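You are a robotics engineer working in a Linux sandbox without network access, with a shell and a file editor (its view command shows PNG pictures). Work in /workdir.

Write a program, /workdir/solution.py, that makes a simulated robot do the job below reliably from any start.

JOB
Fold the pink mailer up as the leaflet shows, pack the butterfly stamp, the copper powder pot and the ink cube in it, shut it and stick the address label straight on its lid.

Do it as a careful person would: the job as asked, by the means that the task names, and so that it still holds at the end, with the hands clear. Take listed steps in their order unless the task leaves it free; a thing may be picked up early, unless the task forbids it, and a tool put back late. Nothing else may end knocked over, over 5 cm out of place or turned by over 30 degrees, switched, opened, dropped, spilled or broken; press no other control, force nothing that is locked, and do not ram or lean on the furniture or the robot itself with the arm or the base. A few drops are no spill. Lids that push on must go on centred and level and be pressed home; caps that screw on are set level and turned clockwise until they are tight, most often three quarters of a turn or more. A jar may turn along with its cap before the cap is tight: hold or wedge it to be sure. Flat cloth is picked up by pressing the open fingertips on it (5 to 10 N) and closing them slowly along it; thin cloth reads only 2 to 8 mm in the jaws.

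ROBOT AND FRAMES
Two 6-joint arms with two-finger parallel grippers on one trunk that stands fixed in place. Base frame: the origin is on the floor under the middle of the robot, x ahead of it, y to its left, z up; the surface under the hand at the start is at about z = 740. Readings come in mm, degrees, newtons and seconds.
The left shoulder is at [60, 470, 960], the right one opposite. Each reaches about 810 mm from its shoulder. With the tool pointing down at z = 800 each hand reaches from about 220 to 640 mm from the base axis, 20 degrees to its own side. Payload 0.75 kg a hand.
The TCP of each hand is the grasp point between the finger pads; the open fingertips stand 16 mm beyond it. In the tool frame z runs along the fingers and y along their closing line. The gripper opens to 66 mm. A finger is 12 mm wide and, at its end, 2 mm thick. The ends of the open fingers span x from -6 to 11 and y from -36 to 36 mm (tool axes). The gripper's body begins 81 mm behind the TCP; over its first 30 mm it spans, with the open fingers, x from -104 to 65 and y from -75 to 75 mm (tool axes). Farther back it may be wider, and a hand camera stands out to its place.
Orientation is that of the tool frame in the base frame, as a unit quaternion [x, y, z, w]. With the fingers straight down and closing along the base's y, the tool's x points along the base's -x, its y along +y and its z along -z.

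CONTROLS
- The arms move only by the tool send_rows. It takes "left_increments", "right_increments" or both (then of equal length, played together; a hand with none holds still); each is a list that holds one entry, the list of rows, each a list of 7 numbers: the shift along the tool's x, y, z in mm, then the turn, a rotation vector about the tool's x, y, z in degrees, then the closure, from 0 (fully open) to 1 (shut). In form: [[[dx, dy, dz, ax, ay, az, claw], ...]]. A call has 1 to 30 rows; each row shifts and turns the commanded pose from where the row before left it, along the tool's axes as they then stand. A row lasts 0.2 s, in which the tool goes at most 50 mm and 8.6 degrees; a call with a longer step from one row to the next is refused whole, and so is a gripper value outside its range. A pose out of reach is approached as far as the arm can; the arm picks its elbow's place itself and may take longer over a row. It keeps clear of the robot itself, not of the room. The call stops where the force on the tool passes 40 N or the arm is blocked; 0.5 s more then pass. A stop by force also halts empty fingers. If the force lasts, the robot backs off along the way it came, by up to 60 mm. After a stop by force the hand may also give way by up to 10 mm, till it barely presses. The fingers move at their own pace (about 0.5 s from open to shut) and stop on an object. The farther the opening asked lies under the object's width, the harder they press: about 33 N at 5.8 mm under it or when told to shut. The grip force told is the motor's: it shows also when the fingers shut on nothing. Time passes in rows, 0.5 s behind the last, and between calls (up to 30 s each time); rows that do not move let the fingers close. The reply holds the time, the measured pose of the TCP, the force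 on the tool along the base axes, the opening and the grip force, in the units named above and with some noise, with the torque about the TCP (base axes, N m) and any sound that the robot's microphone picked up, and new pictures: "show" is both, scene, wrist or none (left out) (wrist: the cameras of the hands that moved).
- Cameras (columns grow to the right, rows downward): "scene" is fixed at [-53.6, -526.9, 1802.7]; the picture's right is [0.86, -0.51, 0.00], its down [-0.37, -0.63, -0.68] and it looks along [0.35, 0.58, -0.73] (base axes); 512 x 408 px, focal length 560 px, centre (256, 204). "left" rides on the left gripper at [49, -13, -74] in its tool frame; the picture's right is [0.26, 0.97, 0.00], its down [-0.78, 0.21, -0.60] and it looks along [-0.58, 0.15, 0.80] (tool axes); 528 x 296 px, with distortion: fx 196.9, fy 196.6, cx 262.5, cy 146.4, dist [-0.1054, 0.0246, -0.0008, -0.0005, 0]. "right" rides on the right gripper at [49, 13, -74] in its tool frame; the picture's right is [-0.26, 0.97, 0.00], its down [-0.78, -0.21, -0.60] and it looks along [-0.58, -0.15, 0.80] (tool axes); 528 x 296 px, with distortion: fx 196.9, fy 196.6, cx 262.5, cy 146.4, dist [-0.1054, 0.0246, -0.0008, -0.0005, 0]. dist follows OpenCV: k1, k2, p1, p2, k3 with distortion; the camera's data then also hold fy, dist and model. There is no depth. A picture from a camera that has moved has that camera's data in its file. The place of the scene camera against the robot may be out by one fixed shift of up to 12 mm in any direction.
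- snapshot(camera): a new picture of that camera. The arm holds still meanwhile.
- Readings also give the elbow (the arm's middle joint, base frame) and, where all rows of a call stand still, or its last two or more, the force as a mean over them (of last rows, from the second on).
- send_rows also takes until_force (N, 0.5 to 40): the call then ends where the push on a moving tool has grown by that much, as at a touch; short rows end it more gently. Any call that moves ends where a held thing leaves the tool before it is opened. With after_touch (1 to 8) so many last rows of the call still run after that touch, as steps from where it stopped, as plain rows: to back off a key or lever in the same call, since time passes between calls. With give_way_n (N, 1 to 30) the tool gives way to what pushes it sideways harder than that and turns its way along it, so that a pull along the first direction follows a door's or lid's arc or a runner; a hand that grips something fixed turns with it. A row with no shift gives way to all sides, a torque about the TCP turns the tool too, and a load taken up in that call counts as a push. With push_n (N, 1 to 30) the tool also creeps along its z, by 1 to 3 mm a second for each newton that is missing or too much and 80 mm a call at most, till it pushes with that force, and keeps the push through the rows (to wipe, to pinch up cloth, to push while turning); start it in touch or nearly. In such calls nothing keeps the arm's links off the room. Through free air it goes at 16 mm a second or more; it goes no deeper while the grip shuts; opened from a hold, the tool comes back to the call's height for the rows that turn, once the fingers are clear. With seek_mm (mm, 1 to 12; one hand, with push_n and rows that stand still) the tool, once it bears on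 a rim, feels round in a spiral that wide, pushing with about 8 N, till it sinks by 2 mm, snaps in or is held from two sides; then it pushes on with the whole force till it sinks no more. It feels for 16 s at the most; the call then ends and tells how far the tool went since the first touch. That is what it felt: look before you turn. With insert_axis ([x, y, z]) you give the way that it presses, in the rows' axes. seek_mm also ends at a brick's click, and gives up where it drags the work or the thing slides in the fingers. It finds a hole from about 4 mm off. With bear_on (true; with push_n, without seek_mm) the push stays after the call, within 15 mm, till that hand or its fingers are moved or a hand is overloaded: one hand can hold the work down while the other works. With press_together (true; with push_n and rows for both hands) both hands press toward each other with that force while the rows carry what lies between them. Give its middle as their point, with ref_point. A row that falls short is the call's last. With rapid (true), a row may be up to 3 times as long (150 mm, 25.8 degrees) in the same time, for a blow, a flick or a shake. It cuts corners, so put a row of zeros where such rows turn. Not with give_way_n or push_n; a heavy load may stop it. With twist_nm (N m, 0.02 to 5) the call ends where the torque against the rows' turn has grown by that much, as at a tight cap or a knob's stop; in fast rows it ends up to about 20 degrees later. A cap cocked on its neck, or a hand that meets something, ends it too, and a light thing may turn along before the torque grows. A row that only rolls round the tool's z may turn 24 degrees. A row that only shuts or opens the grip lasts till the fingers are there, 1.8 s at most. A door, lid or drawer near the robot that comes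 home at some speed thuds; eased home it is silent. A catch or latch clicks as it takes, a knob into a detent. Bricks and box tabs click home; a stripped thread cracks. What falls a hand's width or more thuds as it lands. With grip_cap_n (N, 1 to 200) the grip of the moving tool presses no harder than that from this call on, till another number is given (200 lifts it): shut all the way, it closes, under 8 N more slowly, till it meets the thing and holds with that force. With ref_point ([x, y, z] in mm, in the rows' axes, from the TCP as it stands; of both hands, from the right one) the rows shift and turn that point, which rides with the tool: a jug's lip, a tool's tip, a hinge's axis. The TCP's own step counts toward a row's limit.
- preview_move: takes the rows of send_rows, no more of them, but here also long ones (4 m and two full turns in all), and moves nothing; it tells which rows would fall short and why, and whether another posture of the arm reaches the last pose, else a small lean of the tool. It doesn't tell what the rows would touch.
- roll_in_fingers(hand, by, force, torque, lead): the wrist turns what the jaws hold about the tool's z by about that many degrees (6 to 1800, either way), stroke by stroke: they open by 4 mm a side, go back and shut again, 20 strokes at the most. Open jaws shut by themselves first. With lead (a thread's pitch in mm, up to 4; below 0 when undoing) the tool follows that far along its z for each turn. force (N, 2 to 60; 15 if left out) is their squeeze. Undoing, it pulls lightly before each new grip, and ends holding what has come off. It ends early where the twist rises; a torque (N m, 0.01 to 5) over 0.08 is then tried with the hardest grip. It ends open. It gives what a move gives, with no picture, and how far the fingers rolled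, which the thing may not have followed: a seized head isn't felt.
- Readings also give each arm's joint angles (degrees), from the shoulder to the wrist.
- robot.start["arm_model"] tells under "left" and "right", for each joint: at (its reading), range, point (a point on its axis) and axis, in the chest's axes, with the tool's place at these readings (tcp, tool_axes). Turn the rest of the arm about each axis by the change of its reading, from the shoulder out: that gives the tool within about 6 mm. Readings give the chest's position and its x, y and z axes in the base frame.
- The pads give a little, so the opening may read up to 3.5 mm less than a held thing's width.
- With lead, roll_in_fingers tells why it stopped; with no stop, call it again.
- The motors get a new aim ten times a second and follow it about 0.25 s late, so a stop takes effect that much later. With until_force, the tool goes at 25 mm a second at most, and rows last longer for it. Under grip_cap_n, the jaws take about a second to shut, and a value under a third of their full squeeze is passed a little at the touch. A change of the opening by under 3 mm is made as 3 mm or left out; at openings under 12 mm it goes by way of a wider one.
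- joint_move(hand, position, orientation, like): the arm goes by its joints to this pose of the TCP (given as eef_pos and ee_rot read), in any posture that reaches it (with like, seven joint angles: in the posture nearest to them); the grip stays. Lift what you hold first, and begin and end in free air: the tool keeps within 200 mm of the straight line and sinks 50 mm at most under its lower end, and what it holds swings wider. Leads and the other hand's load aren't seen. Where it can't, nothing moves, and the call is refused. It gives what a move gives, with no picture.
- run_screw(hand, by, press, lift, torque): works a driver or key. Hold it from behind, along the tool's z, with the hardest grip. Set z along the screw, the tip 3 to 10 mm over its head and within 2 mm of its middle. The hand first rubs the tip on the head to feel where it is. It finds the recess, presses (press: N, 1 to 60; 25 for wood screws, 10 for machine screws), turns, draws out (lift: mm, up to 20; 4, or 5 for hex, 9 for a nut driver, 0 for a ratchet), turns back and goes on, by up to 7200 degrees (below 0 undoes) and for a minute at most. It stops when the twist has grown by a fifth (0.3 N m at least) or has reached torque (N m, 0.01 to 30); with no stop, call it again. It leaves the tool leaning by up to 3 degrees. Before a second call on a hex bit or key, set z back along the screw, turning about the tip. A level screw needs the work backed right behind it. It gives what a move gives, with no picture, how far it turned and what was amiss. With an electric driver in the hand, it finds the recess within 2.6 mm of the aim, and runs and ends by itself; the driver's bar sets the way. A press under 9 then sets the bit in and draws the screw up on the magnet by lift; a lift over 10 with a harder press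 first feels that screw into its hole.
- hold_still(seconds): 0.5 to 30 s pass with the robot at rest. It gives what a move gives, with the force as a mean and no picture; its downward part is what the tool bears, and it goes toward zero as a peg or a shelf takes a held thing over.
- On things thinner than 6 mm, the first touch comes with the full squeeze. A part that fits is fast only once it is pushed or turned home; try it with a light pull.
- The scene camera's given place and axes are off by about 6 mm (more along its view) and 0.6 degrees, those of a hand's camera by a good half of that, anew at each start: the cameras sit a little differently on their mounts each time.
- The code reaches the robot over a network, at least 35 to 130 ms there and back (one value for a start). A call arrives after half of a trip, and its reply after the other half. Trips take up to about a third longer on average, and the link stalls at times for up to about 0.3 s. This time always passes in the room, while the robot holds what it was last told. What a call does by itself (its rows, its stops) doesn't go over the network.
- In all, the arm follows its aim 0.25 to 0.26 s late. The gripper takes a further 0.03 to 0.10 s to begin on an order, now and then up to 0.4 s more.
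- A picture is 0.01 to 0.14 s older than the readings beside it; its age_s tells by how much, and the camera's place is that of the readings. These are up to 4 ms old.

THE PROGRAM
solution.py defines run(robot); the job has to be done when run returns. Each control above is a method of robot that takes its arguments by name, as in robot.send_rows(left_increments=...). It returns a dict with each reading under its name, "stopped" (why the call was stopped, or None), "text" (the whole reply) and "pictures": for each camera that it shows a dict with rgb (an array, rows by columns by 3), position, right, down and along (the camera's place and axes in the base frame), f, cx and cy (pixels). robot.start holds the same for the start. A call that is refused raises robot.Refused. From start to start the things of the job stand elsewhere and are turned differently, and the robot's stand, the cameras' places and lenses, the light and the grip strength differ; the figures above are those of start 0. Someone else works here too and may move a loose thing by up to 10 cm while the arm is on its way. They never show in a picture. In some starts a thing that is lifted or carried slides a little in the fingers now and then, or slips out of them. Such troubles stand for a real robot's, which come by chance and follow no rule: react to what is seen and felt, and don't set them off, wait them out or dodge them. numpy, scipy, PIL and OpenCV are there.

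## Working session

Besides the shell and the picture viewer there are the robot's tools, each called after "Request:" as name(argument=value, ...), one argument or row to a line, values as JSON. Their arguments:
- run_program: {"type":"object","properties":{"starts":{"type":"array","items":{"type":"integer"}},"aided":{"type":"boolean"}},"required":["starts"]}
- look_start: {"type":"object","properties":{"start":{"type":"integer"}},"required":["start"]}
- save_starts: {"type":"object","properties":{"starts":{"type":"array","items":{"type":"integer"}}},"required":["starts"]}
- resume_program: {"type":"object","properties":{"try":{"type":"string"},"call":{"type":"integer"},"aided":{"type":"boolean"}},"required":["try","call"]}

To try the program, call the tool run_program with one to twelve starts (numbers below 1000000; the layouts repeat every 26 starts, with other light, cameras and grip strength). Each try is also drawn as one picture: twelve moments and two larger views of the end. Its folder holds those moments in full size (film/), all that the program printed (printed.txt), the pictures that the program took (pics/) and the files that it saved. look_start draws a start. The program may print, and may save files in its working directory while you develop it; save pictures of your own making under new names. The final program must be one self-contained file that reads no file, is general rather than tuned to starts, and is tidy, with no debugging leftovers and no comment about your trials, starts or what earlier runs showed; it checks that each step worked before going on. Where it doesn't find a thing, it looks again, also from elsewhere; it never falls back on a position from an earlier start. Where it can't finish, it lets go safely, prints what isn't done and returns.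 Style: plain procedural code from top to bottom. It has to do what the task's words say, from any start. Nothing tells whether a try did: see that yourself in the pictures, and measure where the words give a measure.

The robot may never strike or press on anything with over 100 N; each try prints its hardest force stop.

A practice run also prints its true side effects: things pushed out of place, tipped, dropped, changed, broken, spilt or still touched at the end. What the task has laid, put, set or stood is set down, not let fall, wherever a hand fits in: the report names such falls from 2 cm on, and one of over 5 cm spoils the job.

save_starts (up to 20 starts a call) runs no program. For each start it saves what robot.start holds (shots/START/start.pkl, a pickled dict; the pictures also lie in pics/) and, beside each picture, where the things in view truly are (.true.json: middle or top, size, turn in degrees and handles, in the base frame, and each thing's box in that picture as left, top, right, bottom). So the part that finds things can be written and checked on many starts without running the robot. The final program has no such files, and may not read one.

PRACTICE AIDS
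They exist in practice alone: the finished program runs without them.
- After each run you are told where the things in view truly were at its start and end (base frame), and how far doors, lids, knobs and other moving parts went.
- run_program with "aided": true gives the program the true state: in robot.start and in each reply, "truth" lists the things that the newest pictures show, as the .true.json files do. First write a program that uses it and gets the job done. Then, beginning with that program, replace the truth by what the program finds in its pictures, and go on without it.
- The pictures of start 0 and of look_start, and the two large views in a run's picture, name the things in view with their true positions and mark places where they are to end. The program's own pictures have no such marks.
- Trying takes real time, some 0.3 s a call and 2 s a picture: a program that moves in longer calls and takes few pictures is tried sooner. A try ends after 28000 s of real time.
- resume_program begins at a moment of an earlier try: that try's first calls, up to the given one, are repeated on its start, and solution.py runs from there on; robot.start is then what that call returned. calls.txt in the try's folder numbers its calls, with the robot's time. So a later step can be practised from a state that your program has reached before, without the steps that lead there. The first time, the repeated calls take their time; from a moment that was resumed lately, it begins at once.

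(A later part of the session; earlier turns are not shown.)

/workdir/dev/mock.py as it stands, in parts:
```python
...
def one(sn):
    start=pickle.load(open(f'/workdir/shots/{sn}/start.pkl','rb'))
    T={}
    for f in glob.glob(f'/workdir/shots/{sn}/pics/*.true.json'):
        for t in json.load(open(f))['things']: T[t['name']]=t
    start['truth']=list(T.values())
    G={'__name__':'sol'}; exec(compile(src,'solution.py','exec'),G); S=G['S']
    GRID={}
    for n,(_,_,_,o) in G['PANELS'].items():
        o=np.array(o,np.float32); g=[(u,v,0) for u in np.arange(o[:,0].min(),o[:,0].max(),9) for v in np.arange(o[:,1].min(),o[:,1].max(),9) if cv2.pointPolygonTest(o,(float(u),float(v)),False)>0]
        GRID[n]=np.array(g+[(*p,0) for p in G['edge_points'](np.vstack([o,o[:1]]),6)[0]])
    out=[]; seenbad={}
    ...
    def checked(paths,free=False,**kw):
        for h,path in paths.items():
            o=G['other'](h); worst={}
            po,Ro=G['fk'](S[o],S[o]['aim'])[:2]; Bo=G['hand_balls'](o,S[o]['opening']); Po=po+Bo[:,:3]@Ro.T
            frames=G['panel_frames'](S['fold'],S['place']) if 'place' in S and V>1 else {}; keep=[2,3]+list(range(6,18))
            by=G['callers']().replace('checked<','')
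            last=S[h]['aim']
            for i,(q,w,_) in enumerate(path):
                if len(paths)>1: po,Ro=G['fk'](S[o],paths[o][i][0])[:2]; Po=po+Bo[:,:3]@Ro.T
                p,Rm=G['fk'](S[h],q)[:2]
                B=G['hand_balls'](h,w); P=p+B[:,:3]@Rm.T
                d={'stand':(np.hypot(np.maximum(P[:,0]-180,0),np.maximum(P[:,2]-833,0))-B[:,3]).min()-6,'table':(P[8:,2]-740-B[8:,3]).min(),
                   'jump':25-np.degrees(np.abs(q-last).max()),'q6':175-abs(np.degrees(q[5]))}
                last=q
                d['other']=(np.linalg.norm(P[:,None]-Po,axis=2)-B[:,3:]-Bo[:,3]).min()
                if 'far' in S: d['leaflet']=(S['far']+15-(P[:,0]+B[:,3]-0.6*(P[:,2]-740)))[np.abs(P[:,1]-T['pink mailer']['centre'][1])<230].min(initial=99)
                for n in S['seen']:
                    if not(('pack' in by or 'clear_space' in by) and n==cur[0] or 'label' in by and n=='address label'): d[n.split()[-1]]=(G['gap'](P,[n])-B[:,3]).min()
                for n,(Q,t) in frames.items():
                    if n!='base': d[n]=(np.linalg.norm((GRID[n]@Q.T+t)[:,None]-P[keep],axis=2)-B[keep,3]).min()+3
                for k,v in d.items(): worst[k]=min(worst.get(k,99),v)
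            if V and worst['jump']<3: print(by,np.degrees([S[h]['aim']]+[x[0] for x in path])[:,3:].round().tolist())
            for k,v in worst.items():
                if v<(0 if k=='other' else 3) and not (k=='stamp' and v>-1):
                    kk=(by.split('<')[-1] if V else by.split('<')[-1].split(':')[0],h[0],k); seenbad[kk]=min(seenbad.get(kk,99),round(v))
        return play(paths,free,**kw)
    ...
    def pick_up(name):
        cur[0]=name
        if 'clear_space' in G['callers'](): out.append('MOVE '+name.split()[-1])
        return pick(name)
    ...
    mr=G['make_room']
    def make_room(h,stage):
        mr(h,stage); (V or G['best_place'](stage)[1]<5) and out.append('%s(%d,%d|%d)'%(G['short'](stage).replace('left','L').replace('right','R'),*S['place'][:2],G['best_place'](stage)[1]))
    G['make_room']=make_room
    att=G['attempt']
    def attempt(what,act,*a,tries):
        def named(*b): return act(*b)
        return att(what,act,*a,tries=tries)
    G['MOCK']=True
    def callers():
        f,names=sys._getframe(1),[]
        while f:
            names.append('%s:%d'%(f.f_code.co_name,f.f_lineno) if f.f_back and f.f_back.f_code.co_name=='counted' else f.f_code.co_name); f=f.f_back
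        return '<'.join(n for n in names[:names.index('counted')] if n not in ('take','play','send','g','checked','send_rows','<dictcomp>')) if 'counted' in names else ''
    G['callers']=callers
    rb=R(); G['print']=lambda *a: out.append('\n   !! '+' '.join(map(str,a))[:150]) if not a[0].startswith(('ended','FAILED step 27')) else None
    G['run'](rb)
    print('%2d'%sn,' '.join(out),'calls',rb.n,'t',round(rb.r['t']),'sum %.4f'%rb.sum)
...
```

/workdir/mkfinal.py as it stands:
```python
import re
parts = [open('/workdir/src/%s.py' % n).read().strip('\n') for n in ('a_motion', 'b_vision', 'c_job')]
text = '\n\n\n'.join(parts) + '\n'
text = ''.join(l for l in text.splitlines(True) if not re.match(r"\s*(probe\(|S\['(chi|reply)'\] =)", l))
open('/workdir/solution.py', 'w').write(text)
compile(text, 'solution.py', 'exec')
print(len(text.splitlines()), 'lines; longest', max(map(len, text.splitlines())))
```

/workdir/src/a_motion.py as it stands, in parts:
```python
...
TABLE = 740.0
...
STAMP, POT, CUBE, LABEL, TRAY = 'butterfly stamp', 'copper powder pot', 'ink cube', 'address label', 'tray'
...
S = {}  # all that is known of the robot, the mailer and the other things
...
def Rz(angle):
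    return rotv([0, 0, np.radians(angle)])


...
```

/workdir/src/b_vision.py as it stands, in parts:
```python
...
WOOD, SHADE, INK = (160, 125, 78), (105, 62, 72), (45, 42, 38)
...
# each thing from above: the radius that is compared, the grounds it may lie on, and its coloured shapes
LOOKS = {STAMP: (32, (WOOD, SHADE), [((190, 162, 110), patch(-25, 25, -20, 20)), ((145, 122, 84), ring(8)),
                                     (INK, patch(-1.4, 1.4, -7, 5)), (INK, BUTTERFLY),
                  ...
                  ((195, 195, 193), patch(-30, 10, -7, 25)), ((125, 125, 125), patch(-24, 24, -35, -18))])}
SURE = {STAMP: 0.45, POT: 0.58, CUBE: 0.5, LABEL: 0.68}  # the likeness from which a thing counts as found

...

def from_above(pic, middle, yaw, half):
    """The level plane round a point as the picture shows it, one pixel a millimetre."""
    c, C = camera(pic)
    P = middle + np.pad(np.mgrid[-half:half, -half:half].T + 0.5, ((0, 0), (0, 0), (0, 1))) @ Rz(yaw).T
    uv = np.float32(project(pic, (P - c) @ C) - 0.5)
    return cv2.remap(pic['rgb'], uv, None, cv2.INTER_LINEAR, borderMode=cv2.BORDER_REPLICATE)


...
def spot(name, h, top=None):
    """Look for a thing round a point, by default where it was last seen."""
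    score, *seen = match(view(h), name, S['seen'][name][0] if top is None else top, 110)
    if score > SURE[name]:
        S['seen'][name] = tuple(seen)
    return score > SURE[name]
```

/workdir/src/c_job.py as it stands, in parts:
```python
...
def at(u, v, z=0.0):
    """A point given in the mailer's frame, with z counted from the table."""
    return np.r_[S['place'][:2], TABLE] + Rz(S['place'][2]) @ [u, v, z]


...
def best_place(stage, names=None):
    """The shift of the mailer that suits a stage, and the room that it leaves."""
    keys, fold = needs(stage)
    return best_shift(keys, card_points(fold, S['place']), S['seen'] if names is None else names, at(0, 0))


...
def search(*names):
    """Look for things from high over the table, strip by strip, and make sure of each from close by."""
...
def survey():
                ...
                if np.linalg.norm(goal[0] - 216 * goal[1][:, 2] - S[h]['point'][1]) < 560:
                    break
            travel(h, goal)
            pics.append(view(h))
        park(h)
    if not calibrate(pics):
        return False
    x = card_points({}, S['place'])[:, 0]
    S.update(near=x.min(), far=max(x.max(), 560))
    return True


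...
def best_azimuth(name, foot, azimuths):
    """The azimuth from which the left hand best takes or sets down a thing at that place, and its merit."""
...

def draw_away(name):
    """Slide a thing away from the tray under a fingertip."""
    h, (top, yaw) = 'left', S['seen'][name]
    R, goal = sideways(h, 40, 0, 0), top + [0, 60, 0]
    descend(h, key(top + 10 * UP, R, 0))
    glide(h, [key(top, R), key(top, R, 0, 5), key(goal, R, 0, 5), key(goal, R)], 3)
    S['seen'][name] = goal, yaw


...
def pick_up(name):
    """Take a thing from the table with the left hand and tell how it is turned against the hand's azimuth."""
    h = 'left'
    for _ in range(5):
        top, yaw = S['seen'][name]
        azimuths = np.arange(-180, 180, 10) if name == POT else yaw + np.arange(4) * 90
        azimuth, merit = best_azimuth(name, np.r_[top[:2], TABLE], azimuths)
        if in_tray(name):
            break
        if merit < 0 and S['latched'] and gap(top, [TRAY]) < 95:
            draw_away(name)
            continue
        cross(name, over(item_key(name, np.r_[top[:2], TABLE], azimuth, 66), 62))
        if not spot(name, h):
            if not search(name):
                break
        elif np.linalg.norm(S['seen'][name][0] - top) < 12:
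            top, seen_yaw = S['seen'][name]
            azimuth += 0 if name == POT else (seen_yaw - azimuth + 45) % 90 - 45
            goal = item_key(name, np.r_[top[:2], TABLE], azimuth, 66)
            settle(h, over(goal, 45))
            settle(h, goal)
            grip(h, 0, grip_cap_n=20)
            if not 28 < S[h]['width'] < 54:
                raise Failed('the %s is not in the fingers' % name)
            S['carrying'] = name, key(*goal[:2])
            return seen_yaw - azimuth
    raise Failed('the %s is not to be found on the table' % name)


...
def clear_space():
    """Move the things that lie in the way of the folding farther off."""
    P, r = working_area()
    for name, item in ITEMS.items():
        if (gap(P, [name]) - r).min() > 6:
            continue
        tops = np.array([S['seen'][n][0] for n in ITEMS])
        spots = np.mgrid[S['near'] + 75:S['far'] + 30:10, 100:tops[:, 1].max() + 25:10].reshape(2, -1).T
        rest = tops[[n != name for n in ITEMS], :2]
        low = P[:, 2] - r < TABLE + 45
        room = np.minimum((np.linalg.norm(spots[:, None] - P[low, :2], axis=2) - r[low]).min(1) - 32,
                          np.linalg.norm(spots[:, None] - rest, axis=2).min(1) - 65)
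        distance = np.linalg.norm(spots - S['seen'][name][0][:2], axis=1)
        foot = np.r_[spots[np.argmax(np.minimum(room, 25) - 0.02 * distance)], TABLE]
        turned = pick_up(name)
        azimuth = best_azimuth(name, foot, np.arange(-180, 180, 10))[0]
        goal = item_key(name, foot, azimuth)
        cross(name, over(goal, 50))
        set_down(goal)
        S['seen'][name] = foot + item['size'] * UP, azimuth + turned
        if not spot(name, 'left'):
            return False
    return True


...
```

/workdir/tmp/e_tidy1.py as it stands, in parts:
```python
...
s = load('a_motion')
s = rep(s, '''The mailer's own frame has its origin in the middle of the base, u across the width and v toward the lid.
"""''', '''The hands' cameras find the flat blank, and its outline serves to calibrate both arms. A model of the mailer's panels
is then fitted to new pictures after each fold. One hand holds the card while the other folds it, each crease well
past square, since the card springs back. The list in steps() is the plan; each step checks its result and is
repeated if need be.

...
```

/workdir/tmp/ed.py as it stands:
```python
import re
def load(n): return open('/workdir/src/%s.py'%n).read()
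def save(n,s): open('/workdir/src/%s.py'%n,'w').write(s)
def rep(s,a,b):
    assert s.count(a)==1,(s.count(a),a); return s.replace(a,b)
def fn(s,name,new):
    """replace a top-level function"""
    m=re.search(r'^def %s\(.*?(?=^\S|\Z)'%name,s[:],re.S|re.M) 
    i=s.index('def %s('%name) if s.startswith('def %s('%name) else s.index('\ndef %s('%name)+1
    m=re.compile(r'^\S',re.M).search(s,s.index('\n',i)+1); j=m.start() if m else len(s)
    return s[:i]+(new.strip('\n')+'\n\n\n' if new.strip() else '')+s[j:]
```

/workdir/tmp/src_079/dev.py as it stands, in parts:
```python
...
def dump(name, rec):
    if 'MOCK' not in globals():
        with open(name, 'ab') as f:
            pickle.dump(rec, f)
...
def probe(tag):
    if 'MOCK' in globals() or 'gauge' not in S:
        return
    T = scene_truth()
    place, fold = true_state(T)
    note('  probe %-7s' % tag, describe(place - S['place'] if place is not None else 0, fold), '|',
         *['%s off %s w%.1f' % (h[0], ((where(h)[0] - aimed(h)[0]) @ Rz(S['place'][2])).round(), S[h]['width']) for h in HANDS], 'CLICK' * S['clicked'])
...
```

```bash
cd /workdir && python3 - <<'EOF'
import cv2, numpy as np
names=['091_left','110_left','462_left','466_left','472_left','480_left','484_left','495_left','512_left']
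ims=[]
for n in names:
    im=cv2.imread('runs/081_start1004/pics/%s.png'%n); cv2.putText(im,n,(5,20),0,0.6,(0,0,255),2); ims.append(im)
cv2.imwrite('tmp/v.png',np.vstack([np.hstack(ims[i:i+3]) for i in (0,3,6)]))
EOF
for r in 078_start42; do grep -n "match stamp" runs/$r/notes.txt; done
```

```text
5:  47 match stamp 270 0.32 [387.  56. 764.] 302 err [-63. -85.   0.] 96 tilt 0 in box [-148.  101.   24.] 33.2
6:  47 match stamp 270 0.56 [449. 142. 764.] 205 err [-1.  1.  0.] -0 tilt 0 in box [-236.  162.   24.] -63.6
7:  47 match stamp 270 0.32 [511. 239. 764.] 352 err [60. 98.  0.] 146 tilt 0 in box [-335.  220.   24.] 83.1
8:  49 match stamp 110 0.66 [450. 142. 764.] 205 err [-1.  1.  0.] -0 tilt 0 in box [-236.  162.   24.] -63.4
23:  71 match stamp 110 0.64 [450. 141. 764.] 205 err [-1.  0.  0.] -0 tilt 0 in box [-236.  162.   24.] -63.6
24:  91 match stamp 110 0.53 [560. 149. 764.] 189 err [-0. -0.  0.] -0 tilt 0 in box [-246.  272.   24.] -79.2
102: 451 match stamp 110 0.55 [560. 150. 764.] 189 err [-0. -0.  0.] 0 tilt 0 in box [-146.  156.   24.] -80.4
104: 476 match stamp 110 0.76 [409. -23. 767.] 270 err [ 0.  0. -0.] 0 tilt 0 in box [27.  6. 27.] -0.1
```

View /workdir/tmp/v.png

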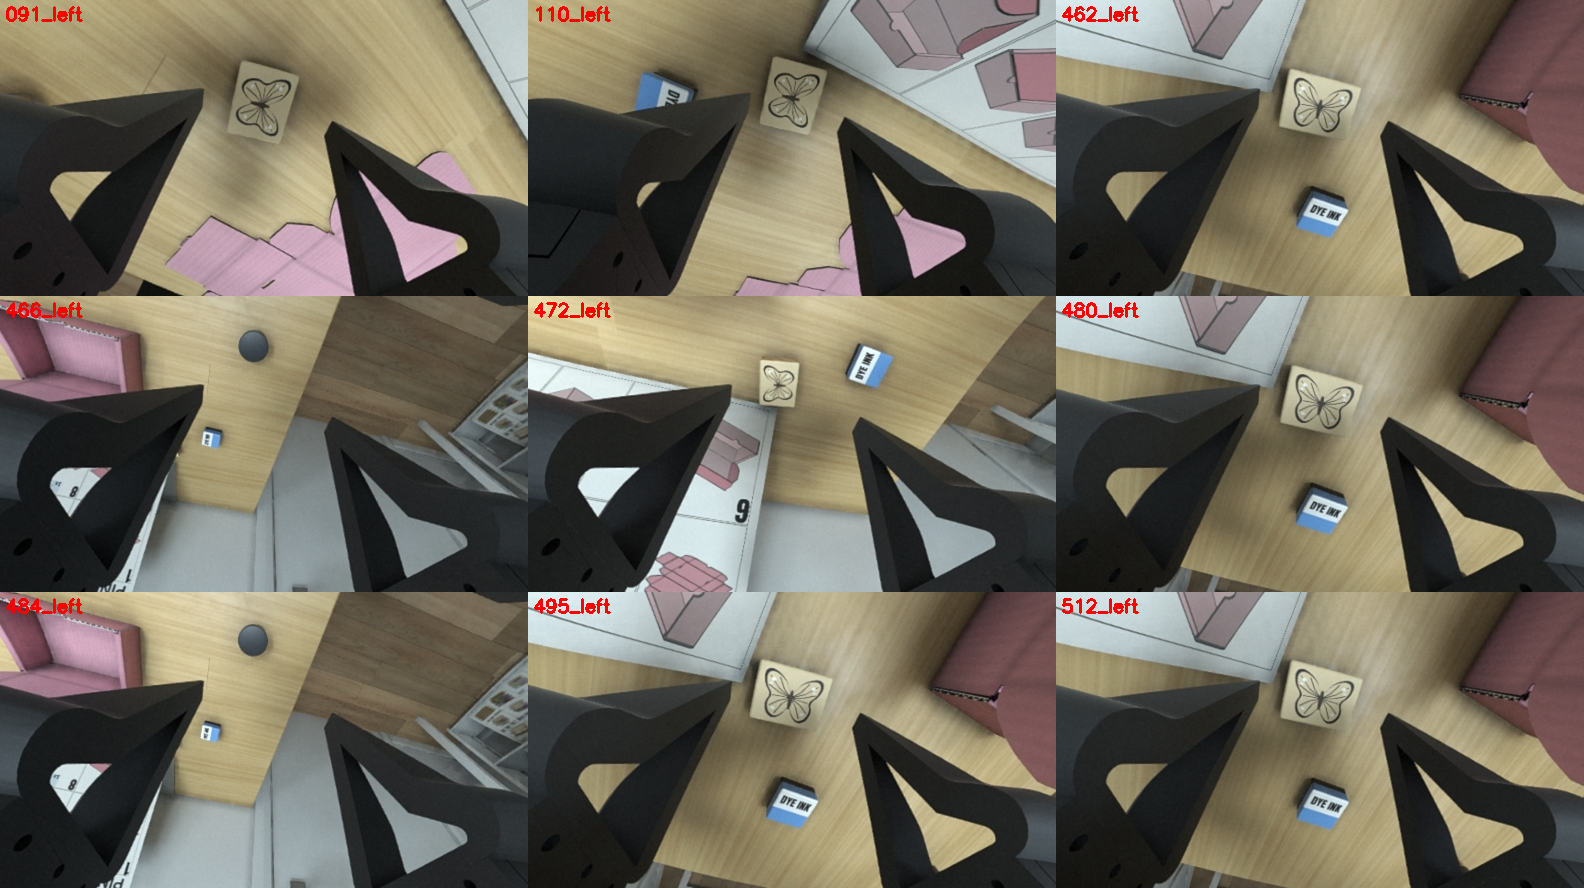

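```bash
cd /workdir && cat > tmp/mset.py <<'EOF'
"""collect all recorded match calls (with camera pose and truth) into tmp/mset.pkl"""
import glob, pickle, numpy as np, cv2, json, copy
G={'__name__':'x'}; exec(compile(''.join(open('/workdir/src/%s.py'%n).read()+'\n' for n in ('a_motion','b_vision','c_job')),'s','exec'),G); S=G['S']; Rz=G['Rz']
out=[]
for d in sorted(glob.glob('/workdir/runs/07[4-8]*/data.pkl')):
    with open(d,'rb') as f:
        while True:
            try: r=pickle.load(f)
            except EOFError: break
            if r['kind']!='match' or r.get('gauge') is None: continue
            S.clear(); S.update(r['arms']); p=r['pics'][0]
            t=r['T'].get(r['name']); true=None
            if t:
                a,b=r['gauge']; q=np.array(t['centre'])+[0,0,t['size'][2]/2]
                dd=Rz(b[2]-a[2])@[q[0]-a[0],q[1]-a[1],0]; true=(np.array([b[0]+dd[0],b[1]+dd[1],q[2]]),t['yaw']+b[2]-a[2],t['tilt'])
            out.append(dict(run=d.split('/')[-2],n=r['n'],by=r['by'],name=r['name'],middle=r['middle'],half=r['half'],true=true,old=r['out'],
                            pic=dict({k:p[k] for k in ('f','fy','cx','cy','dist','png')},pose=G['camera'](p))))
for n in (91,110,462,472,480,495,512):
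    j=json.load(open('/workdir/runs/081_start1004/pics/%03d_left.json'%n)); im=cv2.imread('/workdir/runs/081_start1004/pics/%03d_left.png'%n)[...,::-1]
    top=np.array([455,141,764.] if n==91 else [568,149,764.])
    out.append(dict(run='081_start1004',n=n,by='spot',name=G['STAMP'],middle=top,half=110,true=(top,0,0),old=None,
      pic=dict({k:j[k] for k in ('f','fy','cx','cy','dist')},png=cv2.imencode('.png',im)[1],pose=(np.array(j['position']),G['square'](np.array([j['right'],j['down'],j['along']]).T)))))
pickle.dump(out,open('/workdir/tmp/mset.pkl','wb')); print(len(out))
G['camera']=lambda pic: pic['pose']
for r in out[-7:]:
    o=G['match'](dict(r['pic'],rgb=cv2.imdecode(r['pic']['png'],1)),r['name'],r['middle'],110); print(r['n'],round(o[0],2),o[1].round(),round(o[2]))
for name in G['SURE']:
    for half in (110,270):
        R=[r for r in out if r['name']==name and r['half']==half and r['old'] is not None]
        good=[r['old'][0] for r in R if r['true'] and np.linalg.norm((r['old'][1]-r['true'][0])[:2])<14]
        bad=[r['old'][0] for r in R if not(r['true'] and np.linalg.norm((r['old'][1]-r['true'][0])[:2])<14)]
        print(name,half,'good',len(good),np.sort(good)[:8].round(2),np.median(good).round(2),'bad',len(bad),np.sort(bad)[-5:].round(2))
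EOF
python3 tmp/mset.py
```

```text
744
91 0.64 [460. 128. 764.] 200
110 0.51 [573. 138. 764.] 187
462 0.37 [471. 119. 764.] 174
472 0.57 [577. 152. 764.] 189
480 0.34 [473. 119. 764.] 168
495 0.36 [472. 118. 764.] 175
512 0.37 [471. 119. 764.] 174
butterfly stamp 110 good 88 [0.5  0.53 0.54 0.55 0.55 0.55 0.56 0.56] 0.65 bad 5 [0.34 0.39 0.4  0.4  0.42]
butterfly stamp 270 good 63 [0.49 0.5  0.5  0.5  0.5  0.51 0.52 0.53] 0.6 bad 24 [0.38 0.38 0.39 0.41 0.42]
copper powder pot 110 good 83 [0.42 0.68 0.68 0.68 0.69 0.69 0.7  0.7 ] 0.85 bad 13 [0.4  0.4  0.4  0.41 0.44]
copper powder pot 270 good 59 [0.45 0.56 0.57 0.63 0.64 0.64 0.65 0.66] 0.74 bad 64 [0.47 0.47 0.47 0.47 0.48]
ink cube 110 good 79 [0.55 0.6  0.61 0.63 0.63 0.66 0.66 0.66] 0.79 bad 0 []
ink cube 270 good 49 [0.6  0.6  0.6  0.61 0.61 0.62 0.62 0.62] 0.68 bad 29 [0.59 0.6  0.62 0.64 0.67]
address label 110 good 77 [0.71 0.71 0.72 0.73 0.73 0.73 0.73 0.74] 0.77 bad 0 []
address label 270 good 59 [0.63 0.67 0.69 0.7  0.71 0.72 0.73 0.73] 0.82 bad 19 [0.51 0.53 0.56 0.58 0.65]
```

```bash
cd /workdir && cat > tmp/mavg.py <<'EOF'
import pickle, numpy as np, cv2
G={'__name__':'x'}; exec(compile(''.join(open('/workdir/src/%s.py'%n).read()+'\n' for n in ('a_motion','b_vision','c_job')),'s','exec'),G)
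G['camera']=lambda pic: pic['pose']
D=pickle.load(open('/workdir/tmp/mset.pkl','rb'))
rows=[]
for name in (G['STAMP'],G['CUBE']):
    ims=[]
    for r in D:
        if r['name']==name and r['old'] and r['half']==110 and r['old'][0]>0.55 and r['true']:
            pic=dict(r['pic'],rgb=cv2.imdecode(r['pic']['png'],1)); c,C=pic['pose']; yaw=r['true'][1]
            P=r['old'][1]+np.pad((np.mgrid[-160:160,-160:160].T+0.5)/4,((0,0),(0,0),(0,1)))@G['Rz'](yaw).T
            ims.append(cv2.remap(pic['rgb'],np.float32(G['project'](pic,(P-c)@C)-0.5),None,cv2.INTER_CUBIC))
    T=np.full((320,320,3),G['WOOD'],np.uint8)
    for col,o in G['LOOKS'][name][2]: cv2.fillPoly(T,[np.int32(np.round(np.array(o)*4+159.5))],col)
    rows.append(np.hstack([np.median(ims,0).astype(np.uint8),T,ims[0],ims[7]]))
cv2.imwrite('/workdir/tmp/v.png',np.vstack(rows)[...,::-1])
EOF
python3 tmp/mavg.py
```

```text
(no output)
```

View /workdir/tmp/v.png

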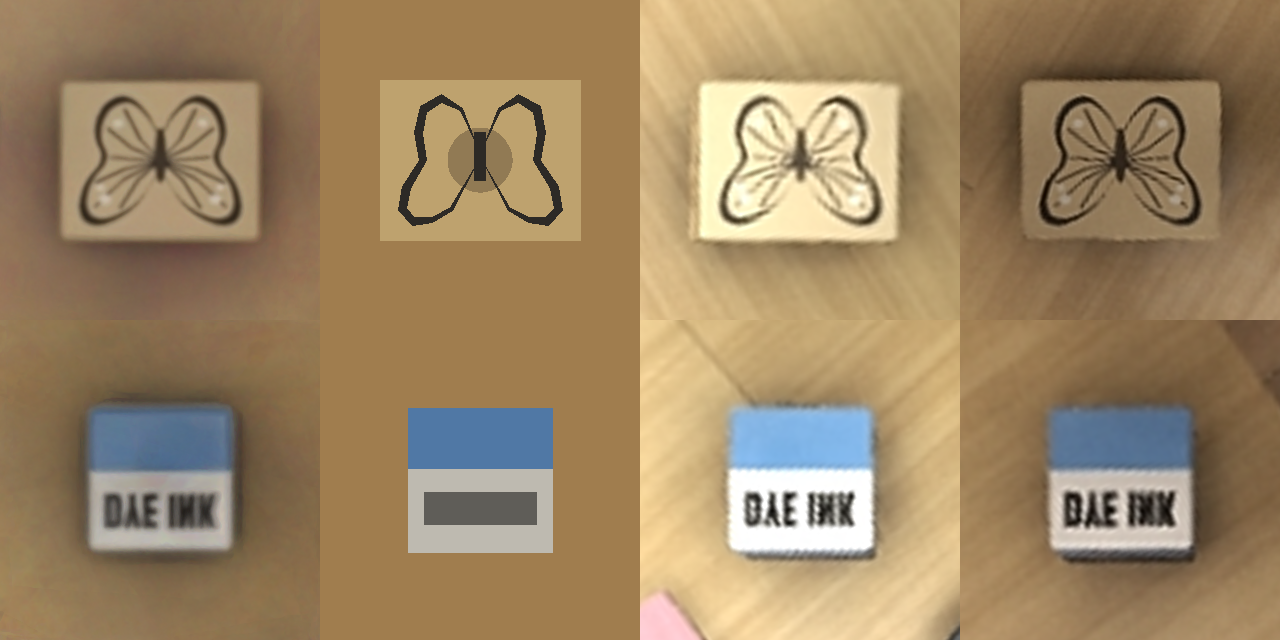

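```bash
cd /workdir && cat > tmp/mtest.py <<'EOF'
import pickle, sys, numpy as np, cv2
cv2.setNumThreads(1)
G={'__name__':'x'}; exec(compile(''.join(open('/workdir/src/%s.py'%n).read()+'\n' for n in ('a_motion','b_vision','c_job')),'s','exec'),G)
G['camera']=lambda pic: pic['pose']
D=pickle.load(open('/workdir/tmp/mset.pkl','rb'))
name=G[sys.argv[1]]; real=G['in_sight']
for radius in map(int,sys.argv[2:]):
    if radius: G['LOOKS'][name]=(radius,)+G['LOOKS'][name][1:]
    res={110:([],[],[],[]),270:([],[],[],[])}; new=[]
    for r in D:
        if r['name']!=name or not r['true']: continue
        pic=dict(r['pic'],rgb=cv2.imdecode(r['pic']['png'],1)); top=r['true'][0]; half=r['half']
        if half not in res: continue
        grid=r['middle'][:2]+np.mgrid[-half:half+1:2,-half:half+1:2].T
        near=np.linalg.norm(grid-top[:2],axis=-1)<20
        shown=real(pic,r['middle'],half)
        G['in_sight']=lambda *a: shown&near
        t=G['match'](pic,name,r['middle'],half) if (shown&near).sum()>200 else None
        G['in_sight']=lambda *a: shown&~cv2.dilate(near.astype(np.uint8),np.ones((9,9))).astype(bool)
        f=G['match'](pic,name,r['middle'],half)
        if r['old'] is None: new.append('%.2f/%.2f'%(t[0],f[0])); continue
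        res[half][1].append(f[0])
        if t and np.linalg.norm((r['old'][1]-top)[:2])<14:
            res[half][0].append(t[0]); res[half][2].append(np.linalg.norm((t[1]-top)[:2])); res[half][3].append(abs(G['wrap'](t[2]-r['true'][1])))
    for half,(g,b,e,y) in res.items():
        print(radius,half,'true',np.sort(g)[:6].round(2),np.median(g).round(2),'false',np.median(b).round(2),np.sort(b)[-5:].round(2),'err',np.sort(e)[-3:].round(1),np.sort(y)[-3:].round(),flush=True)
    print('   1004:',*new,flush=True)
EOF
export OMP_NUM_THREADS=1 OPENBLAS_NUM_THREADS=1; (python3 tmp/mtest.py STAMP 32 22 > tmp/o1.txt & python3 tmp/mtest.py STAMP 24 26 > tmp/o2.txt; wait); cat tmp/o1.txt tmp/o2.txt
```

```text
32 110 true [0.5  0.53 0.54 0.55 0.55 0.55] 0.65 false 0.32 [0.44 0.44 0.44 0.44 0.44] err [4.1 7.5 8.6] [1. 1. 1.]
32 270 true [0.49 0.5  0.5  0.5  0.5  0.51] 0.6 false 0.34 [0.4  0.4  0.41 0.42 0.42] err [4.7 5.3 6.8] [1. 1. 1.]
   1004: 0.64/0.38 0.51/0.30 0.43/0.37 0.57/0.37 0.44/0.34 0.43/0.36 0.44/0.37
22 110 true [0.6  0.6  0.6  0.6  0.61 0.61] 0.65 false 0.25 [0.27 0.28 0.28 0.29 0.29] err [4.1 7.4 8.6] [1. 1. 1.]
22 270 true [0.45 0.46 0.46 0.47 0.48 0.48] 0.59 false 0.24 [0.28 0.28 0.28 0.28 0.29] err [4.5 5.2 6.8] [1. 1. 1.]
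   1004: 0.68/0.27 0.63/0.31 0.55/0.29 0.63/0.24 0.56/0.26 0.56/0.29 0.56/0.26
24 110 true [0.56 0.58 0.6  0.61 0.61 0.61] 0.67 false 0.28 [0.36 0.37 0.38 0.38 0.38] err [4.1 7.5 8.7] [1. 1. 1.]
24 270 true [0.46 0.46 0.46 0.47 0.49 0.49] 0.6 false 0.28 [0.35 0.35 0.36 0.36 0.37] err [4.5 5.3 6.7] [1. 1. 1.]
   1004: 0.68/0.37 0.61/0.26 0.48/0.30 0.64/0.29 0.49/0.30 0.49/0.29 0.49/0.31
26 110 true [0.5  0.58 0.59 0.59 0.59 0.59] 0.66 false 0.33 [0.43 0.43 0.44 0.46 0.46] err [4.1 7.4 8.7] [1. 1. 1.]
26 270 true [0.45 0.45 0.48 0.48 0.48 0.49] 0.58 false 0.35 [0.42 0.42 0.42 0.42 0.46] err [4.5 5.3 6.8] [1. 1. 1.]
   1004: 0.68/0.43 0.60/0.30 0.48/0.41 0.62/0.34 0.49/0.38 0.48/0.38 0.48/0.41
```

```bash
cd /workdir && export OMP_NUM_THREADS=1 OPENBLAS_NUM_THREADS=1; (python3 tmp/mtest.py CUBE 26 22 20 18 > tmp/o1.txt & python3 tmp/mtest.py POT 28 26 > tmp/o2.txt; wait); grep -v 1004 tmp/o1.txt tmp/o2.txt -h
```

```text
26 110 true [0.55 0.6  0.63 0.63 0.66 0.66] 0.79 false 0.36 [0.53 0.53 0.54 0.54 0.57] err [4.  7.6 9.2] [1. 1. 1.]
26 270 true [0.6  0.6  0.61 0.61 0.62 0.62] 0.68 false 0.37 [0.54 0.54 0.55 0.56 0.56] err [5.3 6.3 6.6] [3. 4. 4.]
22 110 true [0.5  0.55 0.6  0.62 0.62 0.63] 0.78 false 0.44 [0.63 0.64 0.64 0.65 0.68] err [18.1 18.9 19.4] [176. 179. 179.]
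22 270 true [0.67 0.68 0.68 0.68 0.68 0.68] 0.72 false 0.45 [0.51 0.51 0.52 0.53 0.54] err [20.  20.  20.7] [179. 180. 180.]
20 110 true [0.46 0.47 0.58 0.58 0.58 0.59] 0.78 false 0.53 [0.7  0.71 0.72 0.73 0.74] err [20.2 20.4 20.4] [180. 180. 180.]
20 270 true [0.74 0.75 0.76 0.76 0.76 0.76] 0.79 false 0.54 [0.59 0.59 0.6  0.61 0.62] err [20.2 20.3 20.4] [180. 180. 180.]
18 110 true [0.39 0.46 0.55 0.56 0.58 0.58] 0.8 false 0.6 [0.77 0.78 0.78 0.79 0.8 ] err [20.9 20.9 21.1] [180. 180. 180.]
18 270 true [0.79 0.8  0.8  0.81 0.81 0.82] 0.85 false 0.63 [0.66 0.68 0.76 0.77 0.8 ] err [18.7 20.6 20.7] [179. 180. 180.]
28 110 true [0.42 0.68 0.68 0.68 0.69 0.69] 0.85 false 0.42 [0.47 0.47 0.47 0.51 0.53] err [5.  6.8 8.5] [176. 177. 177.]
28 270 true [0.45 0.56 0.57 0.63 0.64 0.65] 0.75 false 0.42 [0.48 0.48 0.48 0.48 0.48] err [ 7.2  8.1 12. ] [175. 177. 180.]
26 110 true [0.39 0.64 0.65 0.66 0.66 0.66] 0.83 false 0.41 [0.45 0.46 0.46 0.47 0.47] err [5.  6.8 8.8] [177. 178. 178.]
26 270 true [0.42 0.56 0.56 0.62 0.62 0.63] 0.71 false 0.41 [0.47 0.47 0.47 0.47 0.47] err [ 5.7  7.  12.4] [176. 178. 180.]
```

```bash
cd /workdir && cat > tmp/mworst.py <<'EOF'
import pickle, sys, numpy as np, cv2
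G={'__name__':'x'}; exec(compile(''.join(open('/workdir/src/%s.py'%n).read()+'\n' for n in ('a_motion','b_vision','c_job')),'s','exec'),G)
G['camera']=lambda pic: pic['pose']
D=pickle.load(open('/workdir/tmp/mset.pkl','rb')); real=G['in_sight']; rows=[]
def tile(pic,top,text):
    im=cv2.resize(G['from_above'](pic,top,0,60),(240,240))[...,::-1].copy(); cv2.putText(im,text,(3,14),0,0.42,(0,0,255),1); return im
for name in (G['POT'],G['CUBE']):
    T,F=[],[]
    for r in D:
        if r['name']!=name or not r['true'] or r['half']!=110: continue
        pic=dict(r['pic'],rgb=cv2.imdecode(r['pic']['png'],1)); top=r['true'][0]
        if np.linalg.norm((r['old'][1]-top)[:2])<14: T.append((r['old'][0],tile(pic,r['old'][1],'T %.2f %s %d'%(r['old'][0],r['run'],r['n']))))
        grid=r['middle'][:2]+np.mgrid[-110:111:2,-110:111:2].T; far=np.linalg.norm(grid-top[:2],axis=-1)>50
        G['in_sight']=lambda *a: real(*a)&far
        f=G['match'](pic,name,r['middle'],110); F.append((f[0],tile(pic,f[1],'F %.2f %s %d'%(f[0],r['run'],r['n']))))
    T.sort(key=lambda x:x[0]); F.sort(key=lambda x:-x[0])
    rows.append(np.hstack([t[1] for t in T[:3]+F[:3]]))
cv2.imwrite('/workdir/tmp/v.png',np.vstack(rows))
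EOF
python3 tmp/mworst.py
```

```text
(no output)
```

View /workdir/tmp/v.png

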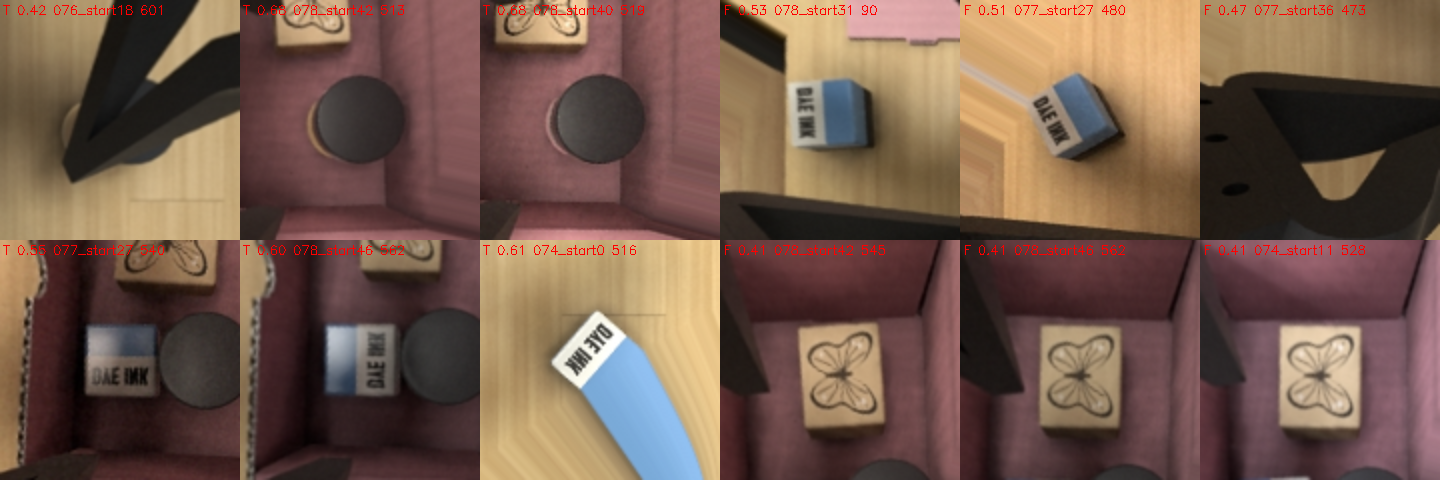

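```bash
cd /workdir && cat > tmp/leafpos.py <<'EOF'
import pickle, glob, json, numpy as np, cv2
G={'__name__':'x'}; exec(compile(''.join(open('/workdir/src/%s.py'%n).read()+'\n' for n in ('a_motion','b_vision','c_job')),'s','exec'),G)
tiles=[]
for sn in range(26):
    st=pickle.load(open(f'/workdir/shots/{sn}/start.pkl','rb')); p=st['pictures']['scene']
    T={}
    for f in glob.glob(f'/workdir/shots/{sn}/pics/*.true.json'):
        for t in json.load(open(f))['things']: T[t['name']]=t
    m=T['pink mailer']; place=np.r_[m['centre'][:2],m['yaw']]
    far=max(G['card_points']({},place)[:,0].max(),560); y0=place[1]+70*G['sin'](place[2]+90)
    k=4.0; ys=y0+420-k*np.arange(210); xs=far+140-k*np.arange(130)
    P=np.stack(np.broadcast_arrays(xs[:,None],ys[None],740.),-1)
    q=(P-p['position'])@np.array([p['right'],p['down'],p['along']]).T
    uv=np.float32(q[...,:2]/q[...,2:]*p['f']+[p['cx'],p['cy']])
    im=cv2.remap(p['rgb'],uv,None,cv2.INTER_LINEAR)[...,::-1].copy()
    cv2.line(im,(int(170/k),int(120/k)),(int(670/k),int(120/k)),(0,0,255),1)
    cv2.putText(im,'%d far %d'%(sn,far),(3,125),0,0.4,(0,255,255),1); tiles.append(im)
tiles+=[tiles[0]*0]*2
cv2.imwrite('/workdir/tmp/v.png',np.vstack([np.hstack(tiles[i:i+7]) for i in range(0,28,7)]))
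EOF
python3 tmp/leafpos.py
```

```text
(no output)
```

View /workdir/tmp/v.png

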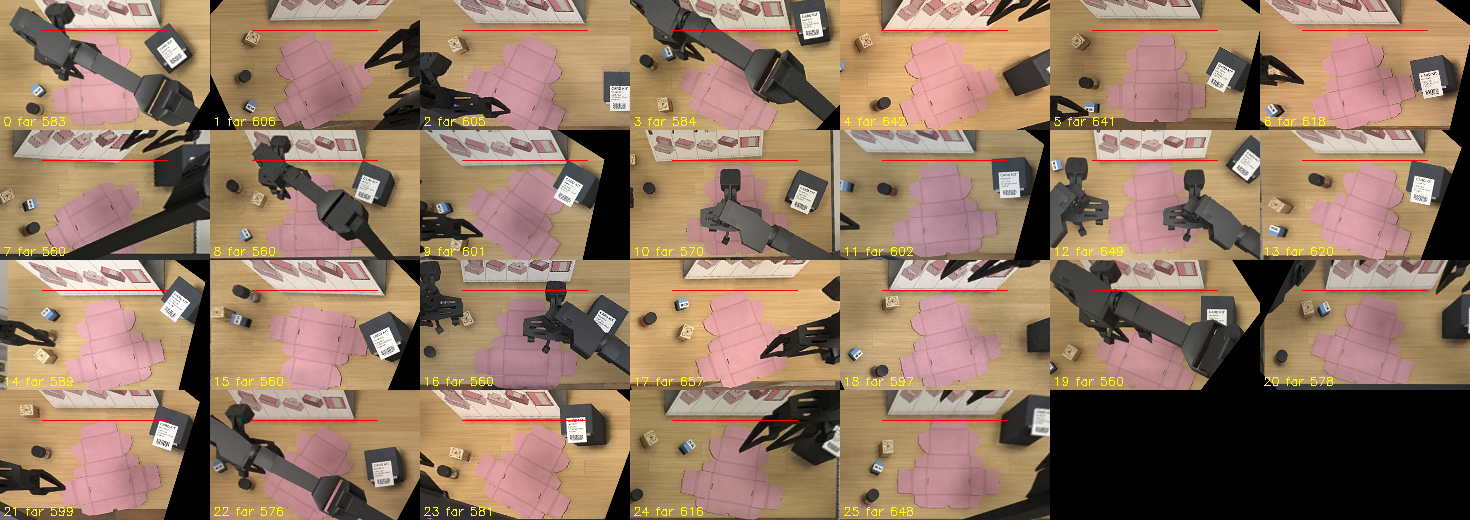

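```bash
cd /workdir && cat > tmp/e_fix1.py <<'EOF'
from ed import *
s = load('b_vision')
s = rep(s, "LOOKS = {STAMP: (32, (WOOD, SHADE),", "LOOKS = {STAMP: (22, (WOOD, SHADE),")
s = rep(s, "SURE = {STAMP: 0.45, POT: 0.58, CUBE: 0.5, LABEL: 0.68}", "SURE = {STAMP: 0.42, POT: 0.58, CUBE: 0.48, LABEL: 0.66}")
save('b_vision', s)
s = load('c_job')
s = rep(s, '''    h = 'left'
    for _ in range(5):
        top, yaw = S['seen'][name]
''', '''    h, just_found = 'left', False
    for _ in range(5):
        top, yaw = S['seen'][name]
''')
s = rep(s, '''            draw_away(name)
            continue
''', '''            draw_away(name)
            just_found = False
            continue
''')
s = rep(s, '''        if not spot(name, h):
            if not search(name):
                break
''', '''        if not (spot(name, h) or just_found):
            just_found = search(name)
            if not just_found:
                break
''')
s = rep(s, '''        low = P[:, 2] - r < TABLE + 45
        room = np.minimum((np.linalg.norm(spots[:, None] - P[low, :2], axis=2) - r[low]).min(1) - 32,
                          np.linalg.norm(spots[:, None] - rest, axis=2).min(1) - 65)
''', '''        low = P[:, 2] - r < TABLE + 45
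        leaflet = np.maximum(S['far'] + 20 - spots[:, 0], np.abs(spots[:, 1] - at(0, 70)[1]) - 280)
        room = np.min([(np.linalg.norm(spots[:, None] - P[low, :2], axis=2) - r[low]).min(1) - 32,
                       np.linalg.norm(spots[:, None] - rest, axis=2).min(1) - 65, leaflet - 32], axis=0)
''')
s = rep(s, '''        turned = pick_up(name)
        azimuth = best_azimuth(name, foot''', '''        probe('to %s room %.0f' % (foot, room[np.argmax(np.minimum(room, 25) - 0.02 * distance)]))
        turned = pick_up(name)
        azimuth = best_azimuth(name, foot''')
s = rep(s, "    S.update(near=x.min(), far=max(x.max(), 560))\n", "    S.update(near=x.min(), far=max(x.max(), 560))  # the free depth of the table; the leaflet stands behind it\n")
save('c_job', s)
m = open('/workdir/dev/mock.py').read()
if "G['probe']" not in m:
    m = m.replace("    G['MOCK']=True\n", "    G['MOCK']=True; G['probe']=lambda t: out.append(t) if t.startswith('to ') else None\n")
    open('/workdir/dev/mock.py', 'w').write(m)
EOF
cd tmp && python3 e_fix1.py && cd .. && export OMP_NUM_THREADS=1 OPENBLAS_NUM_THREADS=1; (python3 dev/mock.py $(seq 0 12) > tmp/o1.txt 2>&1 & python3 dev/mock.py $(seq 13 25) > tmp/o2.txt 2>&1; wait); cat tmp/o1.txt tmp/o2.txt | sed 's/ sum .*//; s/[ec][0-9]*\/0 //g'
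```

```text
 0 Lfe(385,115|1) tray(385,50|0) calls 465 t 1151
      fold_front_ear l jump -35, stick_label r stand 3
 1 calls 466 t 1150
 2 calls 466 t 1146
 3 calls 463 t 1143
      fold_front_ear l jump 2
 4 calls 464 t 1149
 5 calls 451 t 1103
 6 calls 464 t 1140
 7 
   !! step 4 (turn the blank) took 6 tries B(315,-5|2) calls 505 t 1293
      fold_back_wall r stand 2
 8 to [390.1 260.  740. ] room 27 MOVE stamp B(315,-30|2) calls 472 t 1145
 9 to [288.4 270.  740. ] room 28 MOVE stamp calls 479 t 1159
10 calls 456 t 1123
11 calls 464 t 1161
12 calls 466 t 1163
13 calls 462 t 1141
14 calls 461 t 1135
15 
   !! step 4 (turn the blank) took 7 tries B(315,40|3) c50/1 calls 516 t 1337
      pack l leaflet -16
16 to [432.2 260.  740. ] room 31 MOVE stamp B(315,-15|1) calls 475 t 1149
      fold_back_wall r stand 2
17 calls 464 t 1155
18 calls 462 t 1143
19 B(315,125|3) calls 468 t 1159
      fold_front_ear l jump -13, stick_label r stand 3
20 calls 468 t 1169
21 calls 463 t 1159
22 calls 464 t 1147
23 to [496.3 220.  740. ] room 26 MOVE stamp calls 483 t 1185
24 calls 461 t 1138
      fold_front_ear l jump 3
25 calls 462 t 1142
```

```bash
cd /workdir && python3 mkfinal.py && cp solution.py tmp/solution_082.py && cp -r src tmp/src_082 && diff tmp/solution_081.py solution.py
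```

```text
2088 lines; longest 120
864c864
< LOOKS = {STAMP: (32, (WOOD, SHADE), [((190, 162, 110), patch(-25, 25, -20, 20)), ((145, 122, 84), ring(8)),
---
> LOOKS = {STAMP: (22, (WOOD, SHADE), [((190, 162, 110), patch(-25, 25, -20, 20)), ((145, 122, 84), ring(8)),
873c873
< SURE = {STAMP: 0.45, POT: 0.58, CUBE: 0.5, LABEL: 0.68}  # the likeness from which a thing counts as found
---
> SURE = {STAMP: 0.42, POT: 0.58, CUBE: 0.48, LABEL: 0.66}  # the likeness from which a thing counts as found
1384c1384
<     S.update(near=x.min(), far=max(x.max(), 560))
---
>     S.update(near=x.min(), far=max(x.max(), 560))  # the free depth of the table; the leaflet stands behind it
1440c1440
<     h = 'left'
---
>     h, just_found = 'left', False
1448a1449
>             just_found = False
1451,1452c1452,1454
<         if not spot(name, h):
<             if not search(name):
---
>         if not (spot(name, h) or just_found):
>             just_found = search(name)
>             if not just_found:
1516,1517c1518,1520
<         room = np.minimum((np.linalg.norm(spots[:, None] - P[low, :2], axis=2) - r[low]).min(1) - 32,
<                           np.linalg.norm(spots[:, None] - rest, axis=2).min(1) - 65)
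---
>         leaflet = np.maximum(S['far'] + 20 - spots[:, 0], np.abs(spots[:, 1] - at(0, 70)[1]) - 280)
>         room = np.min([(np.linalg.norm(spots[:, None] - P[low, :2], axis=2) - r[low]).min(1) - 32,
>                        np.linalg.norm(spots[:, None] - rest, axis=2).min(1) - 65, leaflet - 32], axis=0)
```

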